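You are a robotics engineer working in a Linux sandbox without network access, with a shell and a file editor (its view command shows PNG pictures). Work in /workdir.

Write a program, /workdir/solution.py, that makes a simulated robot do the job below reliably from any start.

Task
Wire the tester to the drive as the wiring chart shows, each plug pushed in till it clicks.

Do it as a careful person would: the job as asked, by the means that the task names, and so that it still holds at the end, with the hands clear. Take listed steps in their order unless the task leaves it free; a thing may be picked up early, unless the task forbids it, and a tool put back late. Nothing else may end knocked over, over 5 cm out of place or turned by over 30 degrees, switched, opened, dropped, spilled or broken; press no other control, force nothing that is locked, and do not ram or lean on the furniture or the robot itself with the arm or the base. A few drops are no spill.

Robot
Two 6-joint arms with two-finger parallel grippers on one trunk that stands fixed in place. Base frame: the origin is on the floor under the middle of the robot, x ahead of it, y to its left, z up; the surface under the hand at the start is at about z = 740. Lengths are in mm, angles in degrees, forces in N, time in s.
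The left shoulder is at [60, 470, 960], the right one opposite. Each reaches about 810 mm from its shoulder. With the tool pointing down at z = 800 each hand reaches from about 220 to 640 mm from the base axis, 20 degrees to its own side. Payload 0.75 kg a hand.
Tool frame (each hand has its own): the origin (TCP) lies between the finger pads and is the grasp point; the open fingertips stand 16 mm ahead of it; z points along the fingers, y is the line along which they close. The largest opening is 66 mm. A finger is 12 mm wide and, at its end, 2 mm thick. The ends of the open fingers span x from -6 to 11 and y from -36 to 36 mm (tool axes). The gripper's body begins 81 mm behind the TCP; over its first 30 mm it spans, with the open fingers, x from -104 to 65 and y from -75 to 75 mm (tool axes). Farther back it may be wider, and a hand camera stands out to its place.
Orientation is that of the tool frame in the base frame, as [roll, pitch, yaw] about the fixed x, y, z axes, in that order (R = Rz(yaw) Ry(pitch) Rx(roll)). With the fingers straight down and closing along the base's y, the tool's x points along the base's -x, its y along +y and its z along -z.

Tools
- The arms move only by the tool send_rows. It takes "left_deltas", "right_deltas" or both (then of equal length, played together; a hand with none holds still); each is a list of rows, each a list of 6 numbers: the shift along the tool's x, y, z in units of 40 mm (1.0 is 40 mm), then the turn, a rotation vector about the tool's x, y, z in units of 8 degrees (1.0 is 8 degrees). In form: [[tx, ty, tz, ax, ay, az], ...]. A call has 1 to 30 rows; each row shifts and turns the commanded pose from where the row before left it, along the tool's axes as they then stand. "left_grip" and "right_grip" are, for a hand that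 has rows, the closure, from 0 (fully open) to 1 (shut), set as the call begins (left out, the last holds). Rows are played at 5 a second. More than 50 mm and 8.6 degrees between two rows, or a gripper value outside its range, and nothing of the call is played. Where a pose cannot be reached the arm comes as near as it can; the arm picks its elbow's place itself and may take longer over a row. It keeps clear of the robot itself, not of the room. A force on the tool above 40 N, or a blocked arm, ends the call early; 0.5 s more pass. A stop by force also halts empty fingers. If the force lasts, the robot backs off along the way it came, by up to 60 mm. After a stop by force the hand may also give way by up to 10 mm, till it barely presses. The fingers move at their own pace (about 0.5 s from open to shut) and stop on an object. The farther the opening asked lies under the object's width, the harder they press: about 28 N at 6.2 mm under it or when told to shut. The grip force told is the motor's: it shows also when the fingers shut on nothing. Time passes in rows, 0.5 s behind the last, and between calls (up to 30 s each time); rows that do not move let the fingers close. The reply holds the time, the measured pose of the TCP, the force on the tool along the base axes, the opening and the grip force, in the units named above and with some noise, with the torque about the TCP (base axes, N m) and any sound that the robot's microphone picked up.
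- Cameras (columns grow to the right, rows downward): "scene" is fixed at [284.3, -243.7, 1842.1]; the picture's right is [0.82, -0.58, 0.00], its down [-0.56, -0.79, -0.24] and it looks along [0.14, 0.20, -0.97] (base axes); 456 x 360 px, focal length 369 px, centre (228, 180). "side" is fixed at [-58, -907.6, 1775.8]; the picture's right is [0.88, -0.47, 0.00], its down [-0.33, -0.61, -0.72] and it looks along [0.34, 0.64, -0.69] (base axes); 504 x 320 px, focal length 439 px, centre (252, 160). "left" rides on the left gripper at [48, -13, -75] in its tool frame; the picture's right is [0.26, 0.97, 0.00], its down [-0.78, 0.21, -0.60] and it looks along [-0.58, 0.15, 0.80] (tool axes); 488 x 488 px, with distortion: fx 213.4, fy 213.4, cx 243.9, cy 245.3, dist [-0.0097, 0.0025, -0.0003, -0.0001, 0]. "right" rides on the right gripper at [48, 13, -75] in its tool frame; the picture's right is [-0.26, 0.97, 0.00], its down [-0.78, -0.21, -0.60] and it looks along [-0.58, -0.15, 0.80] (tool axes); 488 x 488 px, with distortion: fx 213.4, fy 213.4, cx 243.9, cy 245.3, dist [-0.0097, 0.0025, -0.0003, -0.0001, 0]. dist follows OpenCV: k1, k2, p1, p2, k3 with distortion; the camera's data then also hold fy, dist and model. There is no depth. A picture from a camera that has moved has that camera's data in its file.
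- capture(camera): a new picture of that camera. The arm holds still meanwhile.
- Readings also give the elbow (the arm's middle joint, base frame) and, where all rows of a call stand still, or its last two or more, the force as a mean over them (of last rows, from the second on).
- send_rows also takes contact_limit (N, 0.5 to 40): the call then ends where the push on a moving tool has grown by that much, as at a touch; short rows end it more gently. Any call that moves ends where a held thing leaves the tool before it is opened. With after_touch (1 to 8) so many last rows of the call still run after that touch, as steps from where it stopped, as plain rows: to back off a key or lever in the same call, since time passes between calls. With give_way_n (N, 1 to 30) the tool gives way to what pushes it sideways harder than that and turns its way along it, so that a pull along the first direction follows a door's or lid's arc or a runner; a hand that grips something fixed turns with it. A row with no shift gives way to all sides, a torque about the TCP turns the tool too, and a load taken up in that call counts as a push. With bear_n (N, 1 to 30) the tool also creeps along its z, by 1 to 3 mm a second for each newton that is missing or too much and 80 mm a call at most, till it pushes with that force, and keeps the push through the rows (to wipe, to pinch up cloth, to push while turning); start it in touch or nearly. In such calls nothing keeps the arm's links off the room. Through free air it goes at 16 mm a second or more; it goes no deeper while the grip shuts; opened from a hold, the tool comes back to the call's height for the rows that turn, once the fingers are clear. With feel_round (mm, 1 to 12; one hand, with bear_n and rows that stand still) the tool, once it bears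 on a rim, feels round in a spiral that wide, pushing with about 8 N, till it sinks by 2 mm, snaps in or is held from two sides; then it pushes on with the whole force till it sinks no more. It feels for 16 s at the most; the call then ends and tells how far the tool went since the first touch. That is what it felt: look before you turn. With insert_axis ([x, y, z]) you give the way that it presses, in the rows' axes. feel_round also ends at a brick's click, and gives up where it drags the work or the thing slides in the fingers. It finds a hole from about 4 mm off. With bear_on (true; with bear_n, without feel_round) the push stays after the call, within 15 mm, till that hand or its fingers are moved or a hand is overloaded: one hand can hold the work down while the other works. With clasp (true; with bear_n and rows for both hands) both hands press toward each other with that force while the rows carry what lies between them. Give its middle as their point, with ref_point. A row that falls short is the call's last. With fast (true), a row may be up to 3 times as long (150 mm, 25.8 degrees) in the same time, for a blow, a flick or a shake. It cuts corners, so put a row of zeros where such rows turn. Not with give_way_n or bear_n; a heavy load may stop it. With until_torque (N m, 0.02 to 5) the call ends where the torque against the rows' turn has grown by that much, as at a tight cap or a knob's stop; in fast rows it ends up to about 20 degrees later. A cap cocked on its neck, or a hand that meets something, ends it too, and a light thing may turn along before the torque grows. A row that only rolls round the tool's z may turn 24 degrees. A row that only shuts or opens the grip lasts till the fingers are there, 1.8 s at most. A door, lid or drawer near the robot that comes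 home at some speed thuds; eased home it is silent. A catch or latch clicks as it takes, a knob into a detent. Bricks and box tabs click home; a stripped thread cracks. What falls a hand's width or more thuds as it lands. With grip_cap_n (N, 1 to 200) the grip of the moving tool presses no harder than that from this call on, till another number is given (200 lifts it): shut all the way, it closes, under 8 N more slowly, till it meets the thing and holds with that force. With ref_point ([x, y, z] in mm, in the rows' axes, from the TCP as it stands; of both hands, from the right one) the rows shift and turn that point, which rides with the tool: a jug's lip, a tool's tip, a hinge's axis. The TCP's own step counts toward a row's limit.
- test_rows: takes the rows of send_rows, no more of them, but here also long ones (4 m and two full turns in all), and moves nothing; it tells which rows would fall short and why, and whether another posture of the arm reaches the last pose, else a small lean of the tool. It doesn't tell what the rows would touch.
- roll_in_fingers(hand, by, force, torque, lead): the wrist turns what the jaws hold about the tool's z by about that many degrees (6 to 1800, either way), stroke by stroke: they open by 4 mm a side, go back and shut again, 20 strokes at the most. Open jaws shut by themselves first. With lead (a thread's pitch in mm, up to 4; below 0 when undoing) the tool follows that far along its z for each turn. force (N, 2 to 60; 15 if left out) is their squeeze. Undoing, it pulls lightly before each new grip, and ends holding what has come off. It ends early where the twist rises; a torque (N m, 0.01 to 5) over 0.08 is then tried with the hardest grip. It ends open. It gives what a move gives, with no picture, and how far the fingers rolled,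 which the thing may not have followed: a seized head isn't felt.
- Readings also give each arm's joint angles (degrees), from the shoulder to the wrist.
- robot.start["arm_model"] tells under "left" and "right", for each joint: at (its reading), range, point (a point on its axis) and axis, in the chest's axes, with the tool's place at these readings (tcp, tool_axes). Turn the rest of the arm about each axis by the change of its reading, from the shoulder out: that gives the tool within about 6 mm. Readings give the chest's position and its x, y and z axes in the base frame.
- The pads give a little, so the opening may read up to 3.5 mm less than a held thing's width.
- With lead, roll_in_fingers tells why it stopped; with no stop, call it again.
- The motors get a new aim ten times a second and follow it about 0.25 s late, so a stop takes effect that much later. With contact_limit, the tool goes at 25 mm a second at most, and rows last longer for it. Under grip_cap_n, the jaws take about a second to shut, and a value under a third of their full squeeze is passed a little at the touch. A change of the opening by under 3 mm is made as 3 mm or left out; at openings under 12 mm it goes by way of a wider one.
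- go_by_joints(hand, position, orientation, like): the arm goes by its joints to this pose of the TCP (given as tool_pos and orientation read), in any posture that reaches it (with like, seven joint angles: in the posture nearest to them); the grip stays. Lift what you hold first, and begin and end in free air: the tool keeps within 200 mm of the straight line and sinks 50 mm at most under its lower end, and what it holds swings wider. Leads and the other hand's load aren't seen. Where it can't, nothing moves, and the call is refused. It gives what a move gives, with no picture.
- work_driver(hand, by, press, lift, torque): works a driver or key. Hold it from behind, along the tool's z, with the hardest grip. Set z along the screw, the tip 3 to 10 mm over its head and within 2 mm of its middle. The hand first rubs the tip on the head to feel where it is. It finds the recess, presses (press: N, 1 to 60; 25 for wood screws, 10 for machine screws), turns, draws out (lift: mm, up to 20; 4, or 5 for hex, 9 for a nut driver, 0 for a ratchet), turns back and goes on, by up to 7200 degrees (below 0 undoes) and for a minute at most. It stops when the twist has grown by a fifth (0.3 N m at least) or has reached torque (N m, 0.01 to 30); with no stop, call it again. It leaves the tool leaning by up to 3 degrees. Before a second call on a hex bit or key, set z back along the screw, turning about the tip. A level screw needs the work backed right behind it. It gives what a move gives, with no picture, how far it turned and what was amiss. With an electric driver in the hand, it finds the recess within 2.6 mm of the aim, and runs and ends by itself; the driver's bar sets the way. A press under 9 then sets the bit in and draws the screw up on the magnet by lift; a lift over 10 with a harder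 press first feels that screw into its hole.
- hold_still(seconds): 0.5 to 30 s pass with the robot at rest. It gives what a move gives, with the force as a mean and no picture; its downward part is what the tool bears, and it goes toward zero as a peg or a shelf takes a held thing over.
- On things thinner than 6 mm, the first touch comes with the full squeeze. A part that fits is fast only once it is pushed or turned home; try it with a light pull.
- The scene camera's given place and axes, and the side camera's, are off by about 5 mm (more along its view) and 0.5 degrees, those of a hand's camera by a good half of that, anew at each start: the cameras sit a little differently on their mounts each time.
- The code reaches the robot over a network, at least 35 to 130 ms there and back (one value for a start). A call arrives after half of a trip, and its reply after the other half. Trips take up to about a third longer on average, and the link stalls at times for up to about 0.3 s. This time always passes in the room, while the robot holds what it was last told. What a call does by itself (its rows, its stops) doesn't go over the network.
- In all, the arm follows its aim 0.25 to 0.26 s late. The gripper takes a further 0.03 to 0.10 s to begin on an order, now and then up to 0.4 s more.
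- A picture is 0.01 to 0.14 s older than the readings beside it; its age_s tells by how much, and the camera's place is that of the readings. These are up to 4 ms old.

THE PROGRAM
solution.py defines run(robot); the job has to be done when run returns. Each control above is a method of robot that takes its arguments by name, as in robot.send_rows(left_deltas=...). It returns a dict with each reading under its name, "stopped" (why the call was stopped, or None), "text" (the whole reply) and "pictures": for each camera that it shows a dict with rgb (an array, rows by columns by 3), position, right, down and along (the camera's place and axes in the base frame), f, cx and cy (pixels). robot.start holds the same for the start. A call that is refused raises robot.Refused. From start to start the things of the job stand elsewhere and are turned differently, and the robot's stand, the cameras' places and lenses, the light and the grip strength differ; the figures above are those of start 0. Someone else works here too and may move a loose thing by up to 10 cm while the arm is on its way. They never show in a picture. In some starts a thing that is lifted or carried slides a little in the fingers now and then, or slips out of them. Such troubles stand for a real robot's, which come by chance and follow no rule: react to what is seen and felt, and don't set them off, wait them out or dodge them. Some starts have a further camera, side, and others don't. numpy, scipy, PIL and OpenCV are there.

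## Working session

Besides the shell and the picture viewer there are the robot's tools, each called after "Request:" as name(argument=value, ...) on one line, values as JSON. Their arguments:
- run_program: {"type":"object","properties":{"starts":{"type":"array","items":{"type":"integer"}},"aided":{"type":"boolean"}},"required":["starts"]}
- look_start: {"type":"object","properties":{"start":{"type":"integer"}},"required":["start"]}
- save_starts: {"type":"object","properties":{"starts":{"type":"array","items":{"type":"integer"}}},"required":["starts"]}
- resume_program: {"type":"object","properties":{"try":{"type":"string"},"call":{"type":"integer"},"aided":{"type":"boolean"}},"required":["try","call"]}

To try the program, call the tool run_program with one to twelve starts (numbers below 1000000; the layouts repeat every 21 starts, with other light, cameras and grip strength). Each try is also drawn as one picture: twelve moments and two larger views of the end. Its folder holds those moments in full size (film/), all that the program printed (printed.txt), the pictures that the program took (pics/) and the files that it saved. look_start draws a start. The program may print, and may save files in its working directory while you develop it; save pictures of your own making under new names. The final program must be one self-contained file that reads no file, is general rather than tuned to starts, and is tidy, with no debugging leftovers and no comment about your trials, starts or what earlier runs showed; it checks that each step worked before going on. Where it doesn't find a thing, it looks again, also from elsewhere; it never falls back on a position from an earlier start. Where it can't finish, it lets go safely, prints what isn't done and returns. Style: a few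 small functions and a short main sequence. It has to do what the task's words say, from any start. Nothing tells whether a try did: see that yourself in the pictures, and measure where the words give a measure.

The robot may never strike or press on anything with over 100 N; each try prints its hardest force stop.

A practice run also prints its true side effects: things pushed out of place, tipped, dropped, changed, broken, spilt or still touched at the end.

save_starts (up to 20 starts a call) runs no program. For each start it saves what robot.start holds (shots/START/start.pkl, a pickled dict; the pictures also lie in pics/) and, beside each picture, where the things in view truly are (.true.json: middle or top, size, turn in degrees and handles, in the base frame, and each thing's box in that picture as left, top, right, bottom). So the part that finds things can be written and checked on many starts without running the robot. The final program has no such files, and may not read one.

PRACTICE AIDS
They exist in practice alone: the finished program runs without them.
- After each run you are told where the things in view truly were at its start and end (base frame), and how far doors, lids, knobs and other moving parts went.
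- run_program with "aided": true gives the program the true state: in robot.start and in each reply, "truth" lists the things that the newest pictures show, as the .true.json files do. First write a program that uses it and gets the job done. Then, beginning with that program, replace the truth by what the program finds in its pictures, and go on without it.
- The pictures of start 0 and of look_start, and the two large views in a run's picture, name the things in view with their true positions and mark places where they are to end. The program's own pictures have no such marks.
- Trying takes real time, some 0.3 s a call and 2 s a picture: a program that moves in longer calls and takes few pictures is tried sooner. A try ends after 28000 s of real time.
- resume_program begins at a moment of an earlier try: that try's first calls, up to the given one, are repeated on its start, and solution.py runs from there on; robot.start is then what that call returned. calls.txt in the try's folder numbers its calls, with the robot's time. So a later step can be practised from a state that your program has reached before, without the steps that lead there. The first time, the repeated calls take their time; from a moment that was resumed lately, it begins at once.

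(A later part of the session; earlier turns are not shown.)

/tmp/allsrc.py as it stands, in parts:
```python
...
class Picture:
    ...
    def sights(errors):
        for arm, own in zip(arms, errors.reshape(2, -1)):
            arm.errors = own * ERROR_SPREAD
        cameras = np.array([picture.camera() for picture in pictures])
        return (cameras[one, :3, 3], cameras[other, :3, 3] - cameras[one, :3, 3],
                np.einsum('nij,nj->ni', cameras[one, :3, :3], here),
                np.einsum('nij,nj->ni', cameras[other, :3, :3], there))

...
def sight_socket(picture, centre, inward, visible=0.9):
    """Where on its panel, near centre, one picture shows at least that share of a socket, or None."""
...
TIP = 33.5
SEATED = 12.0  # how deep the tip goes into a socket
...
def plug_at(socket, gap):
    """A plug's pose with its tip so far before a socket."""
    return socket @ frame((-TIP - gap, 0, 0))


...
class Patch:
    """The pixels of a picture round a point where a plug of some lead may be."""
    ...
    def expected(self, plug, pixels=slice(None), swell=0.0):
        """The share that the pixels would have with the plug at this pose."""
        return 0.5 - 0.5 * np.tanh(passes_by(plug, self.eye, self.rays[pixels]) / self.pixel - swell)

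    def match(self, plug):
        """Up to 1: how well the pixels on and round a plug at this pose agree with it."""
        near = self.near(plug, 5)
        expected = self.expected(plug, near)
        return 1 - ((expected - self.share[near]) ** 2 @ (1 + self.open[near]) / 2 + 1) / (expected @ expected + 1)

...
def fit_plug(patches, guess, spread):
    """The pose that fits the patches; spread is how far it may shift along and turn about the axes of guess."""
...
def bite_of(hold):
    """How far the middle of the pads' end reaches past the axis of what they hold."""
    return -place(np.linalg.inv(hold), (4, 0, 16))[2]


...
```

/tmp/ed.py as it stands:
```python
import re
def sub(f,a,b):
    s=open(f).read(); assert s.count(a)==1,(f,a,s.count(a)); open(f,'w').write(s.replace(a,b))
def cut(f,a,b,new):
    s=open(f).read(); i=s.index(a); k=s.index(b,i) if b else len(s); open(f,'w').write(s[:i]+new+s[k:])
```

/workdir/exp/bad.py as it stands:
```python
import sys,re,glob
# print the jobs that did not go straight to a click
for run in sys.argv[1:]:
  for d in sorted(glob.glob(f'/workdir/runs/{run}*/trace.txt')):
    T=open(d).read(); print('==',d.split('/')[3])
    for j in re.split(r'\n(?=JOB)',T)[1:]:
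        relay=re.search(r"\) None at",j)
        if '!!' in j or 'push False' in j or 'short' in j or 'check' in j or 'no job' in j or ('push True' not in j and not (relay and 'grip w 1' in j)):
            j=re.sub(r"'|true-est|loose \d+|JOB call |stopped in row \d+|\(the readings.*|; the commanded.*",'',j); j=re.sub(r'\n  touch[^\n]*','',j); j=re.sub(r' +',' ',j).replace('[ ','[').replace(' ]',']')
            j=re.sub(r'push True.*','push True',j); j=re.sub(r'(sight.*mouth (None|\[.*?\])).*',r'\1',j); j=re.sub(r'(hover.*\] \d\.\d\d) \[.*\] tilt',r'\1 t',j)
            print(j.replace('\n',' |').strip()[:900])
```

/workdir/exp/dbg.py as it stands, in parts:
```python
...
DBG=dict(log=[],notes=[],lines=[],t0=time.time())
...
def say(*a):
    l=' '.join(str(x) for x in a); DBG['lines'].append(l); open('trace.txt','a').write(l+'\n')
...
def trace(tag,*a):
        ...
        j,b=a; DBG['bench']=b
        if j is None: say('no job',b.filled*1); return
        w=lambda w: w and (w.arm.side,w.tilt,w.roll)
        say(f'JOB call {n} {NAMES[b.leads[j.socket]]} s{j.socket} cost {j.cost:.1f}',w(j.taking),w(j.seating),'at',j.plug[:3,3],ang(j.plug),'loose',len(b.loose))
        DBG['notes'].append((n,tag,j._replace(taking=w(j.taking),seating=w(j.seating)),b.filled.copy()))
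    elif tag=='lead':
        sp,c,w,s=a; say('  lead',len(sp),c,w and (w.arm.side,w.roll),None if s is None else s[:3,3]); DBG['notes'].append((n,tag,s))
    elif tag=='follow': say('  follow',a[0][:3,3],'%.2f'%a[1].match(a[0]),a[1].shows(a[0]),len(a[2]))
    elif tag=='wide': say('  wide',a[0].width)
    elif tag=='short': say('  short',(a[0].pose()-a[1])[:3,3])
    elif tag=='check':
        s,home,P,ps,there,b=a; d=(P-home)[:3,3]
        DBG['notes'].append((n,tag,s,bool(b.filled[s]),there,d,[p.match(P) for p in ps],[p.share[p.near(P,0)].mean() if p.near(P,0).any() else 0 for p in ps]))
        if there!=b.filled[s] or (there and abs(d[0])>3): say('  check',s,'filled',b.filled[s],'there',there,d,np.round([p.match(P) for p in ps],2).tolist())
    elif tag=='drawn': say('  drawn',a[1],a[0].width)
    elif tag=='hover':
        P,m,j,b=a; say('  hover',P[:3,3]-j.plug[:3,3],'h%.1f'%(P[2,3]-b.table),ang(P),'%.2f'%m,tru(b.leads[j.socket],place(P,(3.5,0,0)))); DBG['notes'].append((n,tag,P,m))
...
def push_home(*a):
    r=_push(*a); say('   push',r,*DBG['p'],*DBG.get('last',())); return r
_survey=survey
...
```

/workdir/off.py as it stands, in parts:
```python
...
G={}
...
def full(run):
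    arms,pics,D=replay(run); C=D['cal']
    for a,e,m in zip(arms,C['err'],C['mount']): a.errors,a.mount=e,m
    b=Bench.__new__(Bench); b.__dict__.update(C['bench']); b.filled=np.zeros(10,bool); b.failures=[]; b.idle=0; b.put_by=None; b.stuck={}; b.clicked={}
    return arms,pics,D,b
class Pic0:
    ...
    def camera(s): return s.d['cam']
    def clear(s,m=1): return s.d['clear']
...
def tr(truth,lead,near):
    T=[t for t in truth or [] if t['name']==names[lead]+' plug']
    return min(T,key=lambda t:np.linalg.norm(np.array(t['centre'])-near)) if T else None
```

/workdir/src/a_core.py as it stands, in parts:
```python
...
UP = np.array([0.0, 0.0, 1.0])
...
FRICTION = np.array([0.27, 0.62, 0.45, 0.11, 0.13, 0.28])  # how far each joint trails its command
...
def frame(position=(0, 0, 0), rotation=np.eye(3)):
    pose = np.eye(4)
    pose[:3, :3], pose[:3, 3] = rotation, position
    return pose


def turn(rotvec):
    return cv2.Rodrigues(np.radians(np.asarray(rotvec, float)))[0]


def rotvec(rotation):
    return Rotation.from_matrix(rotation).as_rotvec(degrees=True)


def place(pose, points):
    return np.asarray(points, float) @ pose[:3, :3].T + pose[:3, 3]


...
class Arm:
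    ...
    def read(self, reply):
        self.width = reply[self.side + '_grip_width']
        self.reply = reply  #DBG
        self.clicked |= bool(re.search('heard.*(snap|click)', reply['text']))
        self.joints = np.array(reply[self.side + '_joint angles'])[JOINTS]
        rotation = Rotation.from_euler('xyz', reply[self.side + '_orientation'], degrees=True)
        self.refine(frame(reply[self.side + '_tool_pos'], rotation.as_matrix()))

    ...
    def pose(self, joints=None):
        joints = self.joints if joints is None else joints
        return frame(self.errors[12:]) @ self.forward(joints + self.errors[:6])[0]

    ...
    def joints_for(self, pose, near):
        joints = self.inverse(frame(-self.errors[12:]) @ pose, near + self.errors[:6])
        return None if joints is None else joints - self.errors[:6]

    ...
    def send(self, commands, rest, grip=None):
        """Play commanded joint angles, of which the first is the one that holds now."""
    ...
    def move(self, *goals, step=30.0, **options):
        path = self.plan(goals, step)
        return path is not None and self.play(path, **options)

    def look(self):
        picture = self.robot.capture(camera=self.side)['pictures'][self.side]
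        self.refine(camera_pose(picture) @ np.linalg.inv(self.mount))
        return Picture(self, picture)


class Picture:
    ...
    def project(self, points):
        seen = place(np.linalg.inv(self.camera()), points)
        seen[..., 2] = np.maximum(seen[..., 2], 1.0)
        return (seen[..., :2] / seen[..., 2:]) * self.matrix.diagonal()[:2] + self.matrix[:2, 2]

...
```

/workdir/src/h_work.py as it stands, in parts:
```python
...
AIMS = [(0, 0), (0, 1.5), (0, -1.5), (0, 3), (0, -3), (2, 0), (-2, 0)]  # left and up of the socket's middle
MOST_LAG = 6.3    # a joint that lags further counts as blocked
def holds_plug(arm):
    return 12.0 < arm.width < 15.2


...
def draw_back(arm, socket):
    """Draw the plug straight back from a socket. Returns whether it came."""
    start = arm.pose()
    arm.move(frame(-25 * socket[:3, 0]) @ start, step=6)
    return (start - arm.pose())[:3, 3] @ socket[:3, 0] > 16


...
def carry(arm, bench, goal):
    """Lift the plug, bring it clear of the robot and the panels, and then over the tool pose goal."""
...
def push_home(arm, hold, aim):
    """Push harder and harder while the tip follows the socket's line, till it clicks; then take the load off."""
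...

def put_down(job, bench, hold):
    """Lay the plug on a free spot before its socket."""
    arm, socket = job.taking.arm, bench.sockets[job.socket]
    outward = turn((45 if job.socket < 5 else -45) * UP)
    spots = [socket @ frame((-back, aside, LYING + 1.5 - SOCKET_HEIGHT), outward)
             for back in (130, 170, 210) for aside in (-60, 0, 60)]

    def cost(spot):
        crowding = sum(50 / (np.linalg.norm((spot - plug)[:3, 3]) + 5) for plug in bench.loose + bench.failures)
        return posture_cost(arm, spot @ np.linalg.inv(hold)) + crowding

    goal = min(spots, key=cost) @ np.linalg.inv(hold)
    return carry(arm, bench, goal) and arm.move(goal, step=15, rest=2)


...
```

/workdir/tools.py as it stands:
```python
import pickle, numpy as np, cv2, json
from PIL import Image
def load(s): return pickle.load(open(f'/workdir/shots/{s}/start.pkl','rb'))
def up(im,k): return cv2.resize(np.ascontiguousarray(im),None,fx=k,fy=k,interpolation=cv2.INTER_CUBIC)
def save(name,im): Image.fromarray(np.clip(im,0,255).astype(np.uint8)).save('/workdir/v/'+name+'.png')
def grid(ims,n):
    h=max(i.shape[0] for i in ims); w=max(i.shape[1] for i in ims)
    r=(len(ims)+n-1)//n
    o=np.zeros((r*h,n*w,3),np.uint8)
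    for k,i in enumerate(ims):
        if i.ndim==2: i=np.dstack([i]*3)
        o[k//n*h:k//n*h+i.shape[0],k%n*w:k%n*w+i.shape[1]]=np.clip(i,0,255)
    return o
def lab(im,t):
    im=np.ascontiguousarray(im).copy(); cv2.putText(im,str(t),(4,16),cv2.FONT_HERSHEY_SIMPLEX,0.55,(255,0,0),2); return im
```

```bash
cd /workdir; python3 exp/bad.py 029_start77 029_start71 029_start81 | cut -c1-1000
```

```text
== 029_start77
356 yellow s9 cost 2.8 (right, 6, 12) (right, 6, 12) at [506.4 -332.9 751.] [-81.9 -0.]  | hover [-0.9 -0.3 0.] h7.4 [-83.6 -0.] 0.99 t 93 | hover [-0.6 -0.4 -0.7] h6.7 [-84.9 -1.4] 0.98 t 93 | short [1. -0.5 3.6] | grip w 13.7 32.9 hold [0. 12.4 5.9] y2.6 err [-2.8 -0.2 0.3] | sight hold [-5.5 -0.5 -1.5] y-0.3 0.91 mouth None | push False 4:5.5 6:5.6 8:5.7 10:6.0 12:6.2 14:6.4 16:6.5 18:7.0 20:8.0 22:23.5 [23.5 -1. 8.5] [-17.6 0.6 -1.7] | sight hold [4.7 0.2 -1.4] y-0.2 0.93 mouth None | !! call 408 (right hand): the force on the tool passed its limit at 40 N  | push False 4:8.0 6:9.4 8:13.7 10:13.0 12:13.3 14:13.4 16:13.5 18:13.6 20:13.8 22:13.9 24:12.8 [12.8 -0.1 1.2] [-40.6 -2.1 8.1] | sight hold [-0.2 0.3 -1.1] y-0.4 0.94 mouth None | push False 4:8.1 6:12.1 8:11.7 10:11.7 12:11.8 14:11.9 16:12.0 18:12.1 20:12.1 22:12.2 24:12.4 [12.4 0.2 1.3] [-35.4 1. 9.9] | sight hold [-0.1 0.2 -0
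== 029_start71
156 green s1 cost 4.1 (left, 13, -24) (left, 13, -12) at [474.9 75. 750.3] [81.3 -0.]  | hover [-1.4 0.5 0.] h7.4 [81.8 -0.] 0.99 t 90 | hover [-0. 1.2 -1.9] h5.5 [82.1 -0.4] 0.97 t 90 | short [1.5 -1.9 14.2] | short [-0.3 -0.8 9.2] | short [0.9 -1.8 12.5]
241 yellow s3 cost 2.0 (right, 28, 0) (right, 28, 0) at [407.5 84.1 750.3] [86.4 -0.]  | hover [-0.3 0.8 0.] h7.4 [86.4 -0.] 0.99 t 90 | hover [0.8 2. -1.6] h5.8 [86.6 -0.3] 0.98 t 90 | short [-0.7 5.2 16.] | short [0.9 -0.1 9.3] | short [2.1 1.8 16.6]
587 green s1 cost 4.7 (left, 13, -24) (left, 13, -12) at [473.6 66.6 750.3] [84.2 -0.]  | hover [-0.5 1.1 0.] h7.4 [83.6 -0.] 0.99 t 90 | hover [0.7 1.9 -1.8] h5.6 [84.2 -0.7] 0.97 t 90 | grip w 13.3 33.0 hold [0.1 16. 13.] y2.4 err [1.4 -0.4 2.5]
625 orange s0 cost 1.1 (left, 13, 0) (left, 13, -12) at [371.6 104.2 750.3] [86.4 -0.]  | hover [-2. 1.7 0.] h7.4 [86.3 -0.] 0.99 t 90 | hover [-1. 2.9 -2.3] h5.1 [86.3 -0.1] 0.99 t 90 | grip w 13.6 33.6 hold [1. 9.7 13.2] y0.3 err [0.4 1.1 -0.6] | sight hold [-0.8 0.3 -0.3] y-0.8 0.95 mouth [0. 0.8 -0.1] | push False 4:-0.7 6:-0.9 8:-0.9 [-0.9 -2.8 -2.1] [-14.9 4.4 3.9] | sight hold [0. -0. -0.3] y-0.7 0.96 mouth [0. 0.8 -0.3] | push True
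689 black s2 cost 7.8 (left, 13, 24) (left, 13, -24) at [216.3 139.1 750.3] [85.6 -0.]  | hover [1.6 0.1 0.] h7.4 [85.4 -0.] 0.73 t 90 | hover [-0.1 -1.2 -0.2] h7.2 [80.1 -0.1] 0.61 t 90 | grip w 13.6 32.4 hold [-1.4 14.4 12.7] y-0.5 err [-0.7 -1.2 0.] | sight hold [-1.9 0.7 -0.4] y-1.0 0.90 mouth [0. 1. -0.1] | push False 4:-2.1 [-2.1 -3.8 -2.3] [-6.3 -0.4 2.9] | sight hold [-0.2 -0. -0.3] y-0.9 0.89 mouth [0. 0.9 -0.4] | !! call 725 (left hand): the force on the tool passed its limit at 40 N  | push False 4:0.3 6:1.5 8:3.8 10:4.3 12:4.5 14:5.6 16:7.2 18:9.7 20:26.4 [26.4 5. 10.1] [-27.1 11.9 7.8] | check 2 filled False there True [-5.5 0.6 -0.2] [0.91]
== 029_start81
106 green s1 cost 5.5 (left, 13, -24) (left, 13, 0) at [477.5 148.7 750.5] [77.3 -0.]  | hover [-0.2 0.1 0.] h7.4 [77.7 -0.] 0.99 t 90 | hover [0. 0.2 -0.5] h6.9 [77.8 0.3] 0.98 t 90 | short [2.8 -2. 14.5] | grip w 13.4 31.4 hold [0.2 15.5 12.8] y-2.6 err [-2.9 0.6 0.] | sight hold [-0.8 0.1 -0.5] y0.2 0.95 mouth [0. 0.2 -0.3] | push True
415 purple s4 cost 3.0 (left, 28, 0) (left, 28, -12) at [276.4 158.6 750.5] [82.9 -0.]  | hover [0.8 -0.1 0.] h7.4 [82.2 -0.] 0.99 t 90 | hover [-0.7 1.7 -2.3] h5.1 [82.1 -0.5] 0.99 t 90 | grip w 13.6 32.2 hold [0.2 12. 28.] y0.3 err [0.3 0.3 -0.3] | sight hold [-1.6 0.5 -1.] y0.3 0.94 mouth [0. 0. -0.2] | push False 4:1.1 [1.1 1.5 -4.] [-13.7 15.6 2.2] | sight hold [0. 0. -0.7] y0.4 0.94 mouth [-0. -0.5 0.5] | push True
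530 black s2 cost 2.0 (right, 13, 0) (right, 13, 12) at [327.9 -184.2 750.5] [-55.5 -0.]  | hover [2.8 4.6 0.] h7.4 [-45.1 -0.] 0.46 t 90
651 black s2 cost 15.2 (left, 0, 36) None at [197. 213.6 750.5] [78.3 -0.]  | hover [2.7 -0.7 0.] h7.4 [79.3 -0.] 0.80 t 90 | hover [2.8 -1.2 0.1] h7.5 [80.5 -0.] 0.86 t 90 | grip w 0.0 24.7 hold [-2.5 18.3 -0.3] y0.0 err [2.1 -2.8 3.4]
688 black s2 cost 2.4 (right, 13, 0) (right, 13, 12) at [342.1 -215.8 750.5] [-55.6 -0.]  | hover [-9.6 -4.7 0.] h7.4 [-77.4 -0.] 0.47 t 90
718 black s2 cost 16.8 (left, 0, 36) None at [197.3 214.4 750.5] [78.8 -0.]  | hover [2.3 -1.1 0.] h7.4 [79.8 -0.] 0.82 t 90 | hover [2.9 -2.1 0.] h7.4 [81.3 -0.] 0.89 t 90 | grip w 0.0 24.8 hold [-2.1 16.6 -0.1] y1.6 err [2.4 -2.5 1.2]
792 black s2 cost 2.7 (left, 13, 0) (left, 13, -12) at [364.7 81.4 750.5] [25.2 -0.]  | hover [-0. -0.8 0.] h7.4 [25.1 -0.] 0.90 t 90 | hover [0.6 -1.2 -1.2] h6.2 [25.6 -0.3] 0.77 t 90 | short [1.2 -0.1 3.3] | grip w 13.6 32.3 hold [-0.4 9.6 13.] y-2.9 err [-1.5 2.5 -1.] | sight hold [-0.5 -0.1 -0.7] y0.2 0.79 mouth [-0. -0.1 -0.2] | push True |
```

```bash
cd /workdir; grep -A42 "JOB call 356" runs/029_start77/trace.txt | cut -c1-190 | grep -v touch; grep -A22 "JOB call 689" runs/029_start71/trace.txt | cut -c1-190 | grep -v touch
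```

```text
JOB call 356 yellow s9 cost 2.8 ('right', 6, 12) ('right', 6, 12) at [ 506.4 -332.9  751. ] [-81.9  -0. ] loose 5
  hover [-0.9 -0.3  0. ] h7.4 [-83.6  -0. ] 0.99 true-est [-3.9 -3.4 -3. ] tilt 93
  hover [-0.6 -0.4 -0.7] h6.7 [-84.9  -1.4] 0.98 true-est [-4.1 -3.2 -2.4] tilt 93
  short [ 1.  -0.5  3.6]
  grip w 13.7 32.9 hold [ 0.  12.4  5.9] y2.6 err [-2.8 -0.2  0.3]
  sight hold [-5.5 -0.5 -1.5] y-0.3 0.91 mouth None true-est [-8.2 -3.2  4.7] tilt 110
   push False 4:5.5 6:5.6 8:5.7 10:6.0 12:6.2 14:6.4 16:6.5 18:7.0 20:8.0 22:23.5 [23.5 -1.   8.5] [-17.6   0.6  -1.7]
  sight hold [ 4.7  0.2 -1.4] y-0.2 0.93 mouth None true-est [-10.   -3.8  10.6] tilt 146
   !! call 408 stopped in row 3 (right hand): the force on the tool passed its limit at 40 N (the readings are from after the stop); the commanded pose is now the measured one
   push False 4:8.0 6:9.4 8:13.7 10:13.0 12:13.3 14:13.4 16:13.5 18:13.6 20:13.8 22:13.9 24:12.8 [12.8 -0.1  1.2] [-40.6  -2.1   8.1]
  sight hold [-0.2  0.3 -1.1] y-0.4 0.94 mouth None true-est [-10.1  -4.4  11.6] tilt 144
   push False 4:8.1 6:12.1 8:11.7 10:11.7 12:11.8 14:11.9 16:12.0 18:12.1 20:12.1 22:12.2 24:12.4 [12.4  0.2  1.3] [-35.4   1.    9.9]
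  sight hold [-0.1  0.2 -0.8] y-0.7 0.94 mouth None true-est [-9.5 -4.  11. ] tilt 144
   !! call 447 stopped in row 2 (right hand): the force on the tool passed its limit at 40 N (the readings are from after the stop); the commanded pose is now the measured one
   push False 4:6.8 6:11.4 8:11.9 10:11.7 12:11.9 14:12.0 16:12.1 18:12.2 20:12.6 22:12.7 24:11.9 [11.9  0.8  2.1] [ 2.3 -0.2  3.5]
  sight hold [-0.1  0.2 -0.6] y-0.8 0.95 mouth None true-est [-9.  -4.2 11.9] tilt 143
   !! call 466 stopped in row 2 (right hand): the force on the tool passed its limit at 40 N (the readings are from after the stop); the commanded pose is now the measured one
   push False 4:5.9 6:8.6 8:9.9 10:9.7 12:9.7 14:9.7 16:9.8 18:9.9 20:10.0 22:10.1 24:9.3 [ 9.3 -1.   1.9] [ 2.5 -0.2  2.6]
  sight hold [-0.1  0.2 -0.5] y-1.0 0.95 mouth None true-est [-9.7 -4.1 12.1] tilt 142
   !! call 485 stopped in row 3 (right hand): the force on the tool passed its limit at 40 N (the readings are from after the stop); the commanded pose is now the measured one
   push False 4:7.6 6:9.3 8:9.3 10:9.4 12:9.4 14:9.6 16:9.6 18:9.7 20:9.6 22:9.8 24:9.1 [ 9.1 -1.   0.4] [-41.6  -3.2   5.1]
  sight hold [-0.1  0.2 -0.3] y-1.1 0.95 mouth None true-est [-8.9 -3.4 11.8] tilt 142
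   !! call 504 stopped in row 2 (right hand): the force on the tool passed its limit at 40 N (the readings are from after the stop); the commanded pose is now the measured one
   push False 4:6.2 6:9.9 8:10.1 10:9.8 12:9.9 14:9.9 16:10.2 18:10.5 20:10.6 22:10.7 24:9.7 [9.7 0.5 1.5] [ 2.2 -0.5  3.4]
JOB call 533 yellow s9 cost 2.3 ('right', 20, 0) ('right', 20, 0) at [ 360.9 -480.9  751. ] [-48.3  -0. ] loose 5
  hover [-0.1 -0.3  0. ] h7.4 [-48.5  -0. ] 0.99 true-est [-3.1 -2.2 -3. ] tilt 90
  hover [ 0.3 -0.3 -0.6] h6.8 [-48.2   0.2] 0.99 true-est [-3.5 -2.1 -2.4] tilt 90
  grip w 13.4 33.0 hold [ 0.6 11.8 20.1] y-1.8 err [1.6 0.8 0.6]
  sight hold [ 0.1 -0.1 -0.4] y-0.1 0.97 mouth [-0.   0.   0.1] true-est [-2.1 -1.9 -3.6] tilt 91
   push True 4:1.9 6:3.2 8:4.6 10:5.5 12:6.0 14:8.5 16:11.0 [11.   0.1  0.7] [-22.4  -0.8  -0.4]
JOB call 586 green s8 cost 2.5 ('right', 13, 12) ('right', 13, 0) at [ 512.4 -461.8  751. ] [-58.1  -0. ] loose 4
  hover [-0.8 -0.6  0. ] h7.4 [-58.7  -0. ] 0.99 true-est [-3.4 -2.6 -3. ] tilt 90
  hover [-0.6 -0.6 -0.3] h7.1 [-59.1  -0.5] 0.98 true-est [-3.5 -2.6 -2.8] tilt 90
  grip w 13.4 33.2 hold [ 0.6 12.6 13. ] y-1.0 err [1.1 0.  0.4]
  sight hold [ 0.1  0.  -0.6] y-0.0 0.95 mouth [ 0.  -0.   0.1] true-est [-2.3 -1.7 -2.6] tilt 89
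JOB call 689 black s2 cost 7.8 ('left', 13, 24) ('left', 13, -24) at [216.3 139.1 750.3] [85.6 -0. ] loose 2
  hover [1.6 0.1 0. ] h7.4 [85.4 -0. ] 0.73 true-est [-15.2   3.4  -2.3] tilt 90
  hover [-0.1 -1.2 -0.2] h7.2 [80.1 -0.1] 0.61 true-est [-13.8   4.7  -2.1] tilt 90
  grip w 13.6 32.4 hold [-1.4 14.4 12.7] y-0.5 err [-0.7 -1.2  0. ]
  sight hold [-1.9  0.7 -0.4] y-1.0 0.90 mouth [ 0.   1.  -0.1] true-est [-10.3  -0.9  -3.6] tilt 87
   push False 4:-2.1 [-2.1 -3.8 -2.3] [-6.3 -0.4  2.9]
  sight hold [-0.2 -0.  -0.3] y-0.9 0.89 mouth [ 0.   0.9 -0.4] true-est [-10.2  -0.7  -3.1] tilt 90
   !! call 725 stopped in row 3 (left hand): the force on the tool passed its limit at 40 N (the readings are from after the stop); the commanded pose is now the measured one
   push False 4:0.3 6:1.5 8:3.8 10:4.3 12:4.5 14:5.6 16:7.2 18:9.7 20:26.4 [26.4  5.  10.1] [-27.1  11.9   7.8]
  check 2 filled False there True [-5.5  0.6 -0.2] [0.91]
JOB call 753 black s2 cost 3.2 ('right', 20, 12) ('right', 20, 0) at [481.3 -30.  785.9] [ 0.6 -2.6] loose 2
  hover [ 0.6 -0.2  0. ] h43.0 [ 1.1 -2.6] 0.89 true-est [-12.4  -0.8  -2.1] tilt 93
  hover [ 1.4 -1.4 -1.7] h41.3 [ 1.1 -2.8] 0.91 true-est [-13.1   0.4  -0.4] tilt 93
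  grip w 13.6 32.8 hold [ 0.6 11.9 19.7] y-0.3 err [0.4 0.2 0.8]
  sight hold [ 0.5 -0.6 -0.5] y-0.3 0.90 mouth [0.  0.7 0.3] true-est [-12.6  -0.   -0.9] tilt 90
   push True 4:4.1 6:5.6 8:6.5 10:7.4 12:7.8 14:12.1 [12.1  1.2 -0. ] [-21.6  -6.4   1.2]
JOB call 807 green s1 cost 2.6 ('right', 13, 12) ('right', 13, 12) at [287.9  24.7 750.3] [62.9 -0. ] loose 1
  hover [-0.3  0.6  0. ] h7.4 [63.4 -0. ] 0.98 true-est [-13.1   1.6  -2.3] tilt 91
  hover [-0.5  0.8 -0.5] h6.9 [63.1 -0.2] 0.98 true-est [-13.    1.3  -1.8] tilt 91
  grip w 13.3 33.2 hold [ 0.9 12.4 12.8] y-0.7 err [-0.1  1.1  0.3]
```

```bash
cd /workdir; rm -f v/a.png; cat > /tmp/a.py <<'E'
from off import *
ims=[]
for run,lo,hi in (('029_start77',356,450),('029_start77',533,586),('029_start71',689,730),('024_start76',662,700)):
    arms,pics,D,b=full(run)
    for n in [n for n in D['notes'] if n[1]=='sight' and lo<n[0]<hi][:3]:
        p=[p for p in pics if p.call<n[0]][-1]; P=p.arm.pose(p.joints)@n[3]
        c=p.project(place(P,(5,0,0))).astype(int)
        im=p.rgb[c[1]-75:c[1]+75,c[0]-55:c[0]+55]; im=cv2.resize(im,None,fx=3,fy=3,interpolation=cv2.INTER_CUBIC)
        for x in (-22.3,-10.4,10.4,TIP):
            q=(p.project(place(P,(x,0,0)))-c+[55,75])*3+1; cv2.circle(im,tuple(q.astype(int)),3,(255,0,0),-1)
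        ims.append(im); print(run,n[0])
ims+=[ims[0]*0]*(-len(ims)%4)
cv2.imwrite('v/a.png',np.vstack([np.hstack(ims[k:k+4]) for k in range(0,len(ims),4)])[...,::-1])
E
./py /tmp/a.py
```

```text
029_start77 373
029_start77 392
029_start77 411
029_start77 545
029_start71 701
029_start71 711
024_start76 674
024_start76 694
```

View /workdir/v/a.png

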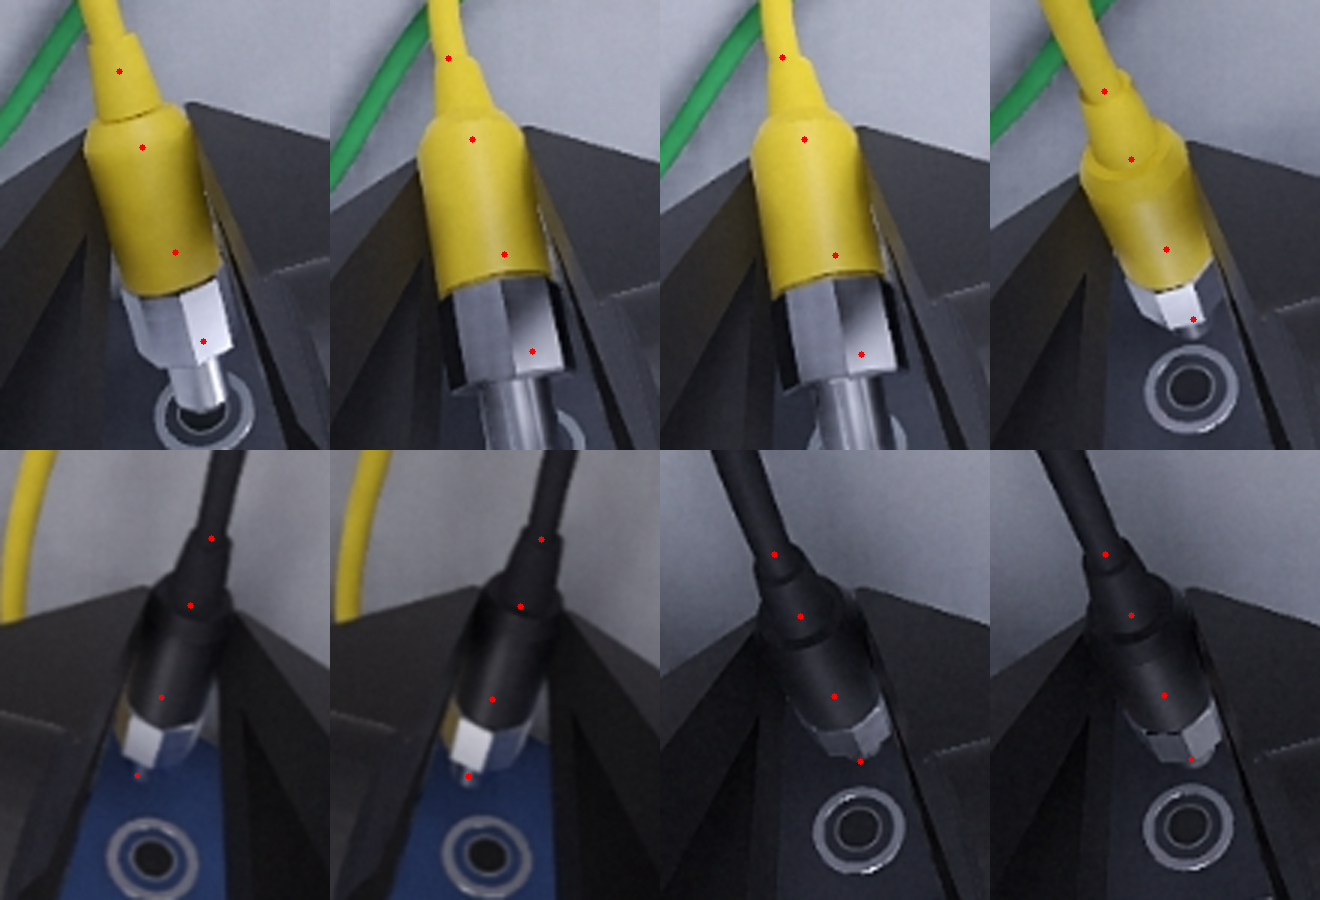

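```bash
cd /workdir; export OMP_NUM_THREADS=1; cat > /tmp/a.py <<'E'
from off import *
out=[]
for d in sorted(glob.glob('runs/02[349]_start*')):
    run=d.split('/')[1]
    arms,pics,D,b=full(run); N=D['notes']
    T=open(d+'/trace.txt').read(); import re
    res=re.findall(r'  sight.*\n(?:   !!.*\n|  touch.*\n)*(   push (\w+).*\[ *(\S+) +(\S+) +(\S+) *\] \[)?',T)
    S=[(i,n) for i,n in enumerate(N) if n[1]=='sight']
    for (i,n),r in zip(S,res):
        job=[m for m in N[:i] if m[1]=='job'][-1]; s=job[2][2]; lead=b.leads[s]
        p=[p for p in pics if p.call<n[0]][-1]; A=p.arm.pose(p.joints); P=A@n[3]
        t=tr(p.truth,lead,place(P,(3.5,0,0)))
        if t is None: continue
        first=N[i-1][1]=='grip'
        out.append(dict(run=run,call=n[0],lead=lead,rgb=p.rgb,K=p.matrix,cam=p.camera(),clear=p.clear(0),A=A,H=n[2],S=n[3],m=n[4],mouth=n[5],tilt=t['tilt'],first=first,ok=r[1],end=[float(x) for x in r[2:]] if r[1] else None,colours=b.colours,socket=b.sockets[s],s=s))
pickle.dump(out,open('/tmp/sights.pkl','wb')); print(len(out))
for lo,hi in ((-90,-8),(-8,-5),(-5,-3),(-3,3),(3,5),(5,8),(8,90)):
    for first in (True,False):
        o=[x for x in out if x['first']==first and lo<=x['tilt']-90-np.degrees(np.arcsin((x['A']@x['S'])[2,0]))<hi]
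        print(lo,hi,first,len(o),'ok',sum(x['ok']=='True' for x in o),'jam',sum(x['ok']=='False' and x['end'][0]>2.5 for x in o),'none',sum(x['mouth'] is None for x in o),'black',sum(x['lead']==2 for x in o))
E
./py /tmp/a.py
```

```text
422
-90 -8 True 1 ok 0 jam 1 none 0 black 1
-90 -8 False 2 ok 0 jam 2 none 0 black 0
-8 -5 True 1 ok 0 jam 0 none 0 black 0
-8 -5 False 7 ok 2 jam 5 none 0 black 3
-5 -3 True 6 ok 2 jam 1 none 0 black 1
-5 -3 False 13 ok 3 jam 3 none 0 black 2
-3 3 True 353 ok 327 jam 0 none 2 black 70
-3 3 False 31 ok 22 jam 1 none 0 black 12
3 5 True 0 ok 0 jam 0 none 0 black 0
3 5 False 0 ok 0 jam 0 none 0 black 0
5 8 True 0 ok 0 jam 0 none 0 black 0
5 8 False 1 ok 1 jam 0 none 0 black 0
8 90 True 1 ok 0 jam 1 none 1 black 0
8 90 False 6 ok 0 jam 6 none 6 black 0
```

```bash
cd /workdir; export OMP_NUM_THREADS=1; cat > /tmp/a.py <<'E'
from off import *
out=pickle.load(open('/tmp/sights.pkl','rb'))
rng=np.random.default_rng(0)
up=lambda P:np.degrees(np.arcsin(P[2,0]))
sel=[x for x in out if abs(x['tilt']-90-up(x['A']@x['S']))>=3 or rng.random()<0.3]
R=[]
for x in sel:
    p=Pic0(x); P=x['A']@x['H']; patch=Patch(p,P[:3,3],x['lead'],x['colours'])
    r=[x['lead']==2,x['tilt']-90-up(P)]
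    for sg in (3,8,20):
        Q=fit_plug([patch],P,[2,0.5,0.5,0,sg,0.3]); r+=[up(Q)-up(P)]
    R.append(r+[patch.match(Q)])
R=np.array(R)
for blk in (0,1):
    g=R[(R[:,0]==blk)&(abs(R[:,1])<3)]; print('black',blk,len(g),'true',g[:,1].mean().round(1),g[:,1].std().round(1),'est',g[:,2:5].mean(0),g[:,2:5].std(0),g[:,2:5].min(0),g[:,2:5].max(0))
    g=R[(R[:,0]==blk)&(abs(R[:,1])>=3)]; print(g[np.argsort(g[:,1])][:,1:].round(1))
E
./py /tmp/a.py
```

```text
black 0 79 true -0.4 0.9 est [1.68 2.69 3.01] [0.99 1.7  2.  ] [-1.37 -2.44 -2.63] [3.68 7.2  8.39]
[[-11.2  -1.8  -2.6  -3.3   1. ]
 [ -8.4  -0.3  -0.3  -0.4   1. ]
 [ -7.4  -3.1  -4.1  -4.2   0.9]
 [ -6.9  -3.3  -4.4  -4.5   1. ]
 [ -5.9  -3.   -3.7  -3.8   1. ]
 [ -5.1   1.8   3.    3.1   1. ]
 [ -5.   -1.8  -2.   -2.1   0.9]
 [ -4.9   1.4   1.9   2.3   1. ]
 [ -4.8  -0.3  -0.2  -0.    0.9]
 [ -4.3  -0.4  -0.4  -0.5   0.9]
 [ -4.   -0.4  -0.3  -0.3   0.9]
 [ -4.   -0.3  -0.3  -0.3   1. ]
 [ -4.   -0.2  -0.2  -0.2   1. ]
 [ -3.8  -1.4  -2.   -2.1   1. ]
 [ -3.8  -1.4  -1.8  -1.8   1. ]
 [ -3.7   2.5   3.6   4.9   1. ]
 [ -3.4   2.1   3.4   3.6   1. ]
 [ -3.3  -0.8  -1.1  -1.2   1. ]
 [ -3.3   0.5   0.7   0.7   1. ]
 [ -3.2  -0.4  -0.5  -0.5   1. ]
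 [ -3.1  -0.8  -1.1  -1.2   1. ]
 [ -3.   -0.4  -0.5  -0.5   1. ]
 [  7.1   2.9   5.2   5.6   0.9]
 [ 20.1   9.4  15.1  17.5   0.9]
 [ 51.9   4.3  11.3  16.8   1. ]
 [ 52.    5.6  19.9  20.7   1. ]
 [ 52.8   5.7  20.8  21.3   1. ]
 [ 53.9   6.8  21.7  36.4   1. ]
 [ 53.9   9.1  33.2  38.    1. ]
 [ 55.7  11.9  37.3  39.3   1. ]]
black 1 25 true -0.4 0.9 est [1.72 2.36 2.52] [1.3  1.65 1.76] [-0.49 -0.57 -0.59] [4.8  5.95 6.18]
[[-8.9 -1.8 -4.4 -4.4  0.8]
 [-6.3  0.  -0.1  0.   0.8]
 [-6.1 -0.9 -1.  -1.1  0.8]
 [-6.  -1.  -1.2 -1.2  0.9]
 [-4.7 -0.1 -0.1 -0.1  0.8]
 [-4.4  0.   0.   0.   0.8]
 [-3.9 -0.3 -0.3 -0.2  0.9]]
```

```bash
cd /workdir; python3 - <<'E'
import re,glob,collections
C=collections.Counter()
for d in glob.glob('runs/02[349]_start*/trace.txt'):
    for j in re.split(r'\n(?=JOB)',open(d).read())[1:]:
        r=re.findall(r'push (\w+).*\[ *(\S+) +\S+ +\S+ *\] \[',j)
        if r: C[''.join('+' if a=='True' else 'J' if float(b)>2.5 else 'm' for a,b in r)]+=1
print(C)
E
sed -n 74,122p src/h_work.py
```

```text
Counter({'+': 329, 'm+': 21, 'mm+': 3, 'mJ': 2, 'JJJJ+': 1, 'mmmmm+': 1, 'mmmmmmm': 1, 'mJmJm+': 1, 'JJJJJJJ': 1, 'JJJJJ+': 1})


def push_home(arm, hold, aim):
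    """Push harder and harder while the tip follows the socket's line, till it clicks; then take the load off."""
    command, axis, arm.clicked = arm.joints + arm.trail * FRICTION, aim[:3, 0], False
    for force in range(4, 25, 2):
        tip = place(arm.pose() @ hold, (TIP, 0, 0))
        depth = (tip - aim[:3, 3]) @ axis
        astray = tip - aim[:3, 3] - depth * axis
        joints = arm.joints_for(plug_at(frame(tip, aim[:3, :3]), -0.5) @ np.linalg.inv(hold), arm.joints)
        missed = np.linalg.norm(astray) > 4 or (force > 8 and depth < 2.5) or depth > SEATED + 2
        if arm.clicked or missed or joints is None:
            break
        strain = arm.strain(tip, force * axis - 2 * astray * (depth > 2.5))
        sideways = arm.strain(tip, np.cross(UP, axis))
        strain -= sideways * (strain[0] - np.clip(strain[0], -MOST_LAG, MOST_LAG)) / sideways[0]
        before, command = command, joints + arm.trail * FRICTION + strain
        done = arm.send([before, command], 3)
        trace('push', force, arm, hold, aim)  #DBG
        if not done:
            return arm.clicked
    arm.send(np.linspace(command, arm.joints, 4), 2)
    arm.trail = np.zeros(6)
    return arm.clicked


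def seat(job, bench, hold):
    """Line the plug up with its socket by sight and push it home; after a miss, try beside that place.

    Returns whether it clicked, and the plug's pose in the tool frame; None for that where it can't be carried off.
    """
    arm, socket = job.taking.arm, bench.sockets[job.socket]

    def before(aim, gap):
        return plug_at(aim, gap) @ np.linalg.inv(hold)

    roll = frame(rotation=turn([job.seating.roll, 0, 0]))
    past_finger = frame((0, -7 * arm.sign, 0))  # from there the camera sees the socket between the fingers
    arrived = carry(arm, bench, before(socket @ roll, 50))
    for aside in AIMS:
        if not (arrived and arm.move(before(socket @ roll, 30) @ past_finger, rest=3) and holds_plug(arm)):
            break
        picture = arm.look()
        patch = Patch(picture, place(arm.pose(), hold[:3, 3]), bench.leads[job.socket], bench.colours)
        seen = np.linalg.inv(arm.pose()) @ fit_plug([patch], arm.pose() @ hold, [2, 0.5, 0.5, 0, 1, 0.3])
        mouth = sight_socket(picture, socket[:3, 3], socket[:3, 0], 0.4)
        trace('sight', hold, seen, patch.match(arm.pose() @ seen), mouth, socket, job)  #DBG
        hold = seen
        if bite_of(hold) < 1 or patch.match(arm.pose() @ hold) < 0.6:
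```

```bash
cd /workdir; export OMP_NUM_THREADS=1; cp -r src old/src029; cat > /tmp/a.py <<'E'
import sys; sys.path.insert(0,'/tmp')
from ed import *
f='src/h_work.py'
cut(f,"def push_home(","def put_down(",'''def push_home(arm, hold, aim):
    """Push harder and harder while the tip follows the socket's line, till it clicks; then take the load off.

    Returns whether the tip got into the socket.
    """
    command, axis, arm.clicked = arm.joints + arm.trail * FRICTION, aim[:3, 0], False
    for force in range(4, 25, 2):
        tip = place(arm.pose() @ hold, (TIP, 0, 0))
        depth = (tip - aim[:3, 3]) @ axis
        astray, entered = tip - aim[:3, 3] - depth * axis, depth > 2.5
        joints = arm.joints_for(plug_at(frame(tip, aim[:3, :3]), -0.5) @ np.linalg.inv(hold), arm.joints)
        missed = np.linalg.norm(astray) > 4 or (force > 8 and not entered) or depth > SEATED + 2
        if arm.clicked or missed or joints is None:
            break
        strain = arm.strain(tip, force * axis - 2 * astray * entered)
        sideways = arm.strain(tip, np.cross(UP, axis))
        strain -= sideways * (strain[0] - np.clip(strain[0], -MOST_LAG, MOST_LAG)) / sideways[0]
        before, command = command, joints + arm.trail * FRICTION + strain
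        done = arm.send([before, command], 3)
        trace('push', force, arm, hold, aim)  #DBG
        if not done:
            return entered
    arm.send(np.linspace(command, arm.joints, 4), 2)
    arm.trail = np.zeros(6)
    return entered


def sight_hold(picture, hold, lead, bench):
    """The held plug's pose in the tool frame as a picture shows it, and whether it sits well enough to be pushed."""
    tool = picture.arm.pose()
    patch = Patch(picture, place(tool, hold[:3, 3]), lead, bench.colours)
    plug, pivoted = (fit_plug([patch], tool @ hold, [2, 0.5, 0.5, 0, pitch, 0.3]) for pitch in (1, 8))
    rise = -rotvec((tool @ hold)[:3, :3].T @ pivoted[:3, :3])[1]
    seen = np.linalg.inv(tool) @ plug
    trace('rise', rise, patch.match(plug))  #DBG
    return seen, -5.5 < rise < 9.5 and bite_of(seen) > 1 and patch.match(plug) > 0.6


def seat(job, bench, hold):
    """Line the plug up with its socket by sight and push it home; after a miss, try beside that place.

    Returns whether it clicked, and the plug's pose in the tool frame; None for that where it can't be carried off.
    """
    arm, socket = job.taking.arm, bench.sockets[job.socket]

    def before(aim, gap):
        return plug_at(aim, gap) @ np.linalg.inv(hold)

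    roll = frame(rotation=turn([job.seating.roll, 0, 0]))
    past_finger = frame((0, -7 * arm.sign, 0))  # from there the camera sees the socket between the fingers
    arrived = carry(arm, bench, before(socket @ roll, 50))
    for aside in AIMS:
        if not (arrived and arm.move(before(socket @ roll, 30) @ past_finger, rest=3) and holds_plug(arm)):
            break
        picture = arm.look()
        old = hold  #DBG
        hold, sound = sight_hold(picture, hold, bench.leads[job.socket], bench)
        mouth = sight_socket(picture, socket[:3, 3], socket[:3, 0], 0.4)
        trace('sight', old, hold, DBG['m'], mouth, socket, job)  #DBG
        if not sound:
            break
        aim = frame(socket[:3, 3] if mouth is None else mouth, socket[:3, :3]) @ frame((0, *aside)) @ roll
        for gap in (16, 9, 4, 1, -2):
            arm.move(before(aim, gap), rest=2)
            trace('touch', gap, arm, hold, aim)  #DBG
        entered = push_home(arm, hold, aim)
        if arm.clicked:
            return True, None
        if not (holds_plug(arm) and draw_back(arm, socket)):
            return False, None
        if entered:  # it jams: it sits askew in the fingers and needs a new grip
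            break
    return False, hold


''')
f='exp/dbg.py'
sub(f,"    elif tag=='wide':","    elif tag=='rise':\n        DBG['m']=a[1]\n        if not -3<a[0]<7: say('  !! rise %.1f'%a[0])\n    elif tag=='wide':")
sub(f,"say('   push',r,","say('   push',a[0].clicked,")
E
python3 /tmp/a.py; ./build; cat > /tmp/a.py <<'E'
from off import *
out=pickle.load(open('/tmp/sights.pkl','rb'))
up=lambda P:np.degrees(np.arcsin(P[2,0]))
R=[]
class A_: pass
for x in out:
    p=Pic0(x); p.arm=A_(); p.arm.pose=lambda:x['A']; b=A_(); b.colours=x['colours']; t=[]
    G['trace']=lambda tag,*a:t.extend(a)
    seen,ok=sight_hold(p,x['H'],x['lead'],b)
    R.append([x['tilt']-90-up(x['A']@x['H']),t[0],t[1],ok,x['lead'],x['ok']=='True'])
R=np.array(R,float); print(R[R[:,3]==0]); g=R[R[:,3]==1]; print(np.percentile(g[:,1],[0,1,50,99,100]), g[:,0].min(),g[:,0].max())
E
./py /tmp/a.py
```

```text
1280 solution.py
[[-0.01 16.1   0.71  0.    2.    0.  ]
 [-1.11 43.63  0.76  0.    2.    0.  ]
 [20.13 15.5   0.91  0.    3.    0.  ]
 [55.7  38.33  0.92  0.    3.    0.  ]
 [53.88 34.02  0.93  0.    3.    0.  ]
 [53.88 22.24  0.94  0.    3.    0.  ]
 [52.79 21.24  0.94  0.    3.    0.  ]
 [52.04 20.29  0.95  0.    3.    0.  ]
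 [51.88 11.56  0.95  0.    3.    0.  ]]
[-4.44 -3.73  2.36  6.75  8.32] -11.17006993277274 7.087108208657284
```

```bash
cd /workdir; export OMP_NUM_THREADS=1; rm -f v/a.png; cat > /tmp/a.py <<'E'
from off import *
out=[x for x in pickle.load(open('/tmp/sights.pkl','rb')) if x['lead']==2]
out.sort(key=lambda x:x['m']); ims=[]
print([ (x['run'][4:],round(x['m'],2),x['ok'][:1]) for x in out[:16]])
for x in out[:6]:
    p=Pic0(x); P=x['A']@x['S']; patch=Patch(p,P[:3,3],2,x['colours'])
    c=p.project(place(P,(0,0,0))).astype(int)
    S=np.zeros(p.rgb.shape,np.uint8)+np.uint8([0,0,90]); px=p.project(patch.eye+100*patch.rays).round().astype(int)
    S[px[:,1],px[:,0]]=patch.share[:,None]*255; S[px[:,1],px[:,0],0]=patch.expected(P)*255
    cr=lambda im:cv2.resize(im[c[1]-75:c[1]+75,c[0]-55:c[0]+55],None,fx=2,fy=2,interpolation=cv2.INTER_NEAREST)
    ims.append(np.vstack([cr(np.uint8(255*(p.rgb/255)**0.6)),cr(S)]))
cv2.imwrite('v/a.png',np.hstack(ims)[...,::-1])
E
./py /tmp/a.py
```

```text
[('start64', np.float64(0.69), 'F'), ('start64', np.float64(0.7), 'F'), ('start64', np.float64(0.7), 'T'), ('start76', np.float64(0.77), ''), ('start64', np.float64(0.78), 'T'), ('start69', np.float64(0.78), 'T'), ('start81', np.float64(0.79), 'T'), ('start63', np.float64(0.79), 'T'), ('start61', np.float64(0.79), 'T'), ('start72', np.float64(0.79), 'T'), ('start61', np.float64(0.81), 'T'), ('start72', np.float64(0.81), 'F'), ('start69', np.float64(0.81), 'T'), ('start76', np.float64(0.81), 'T'), ('start57', np.float64(0.81), 'T'), ('start76', np.float64(0.81), 'F')]
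```

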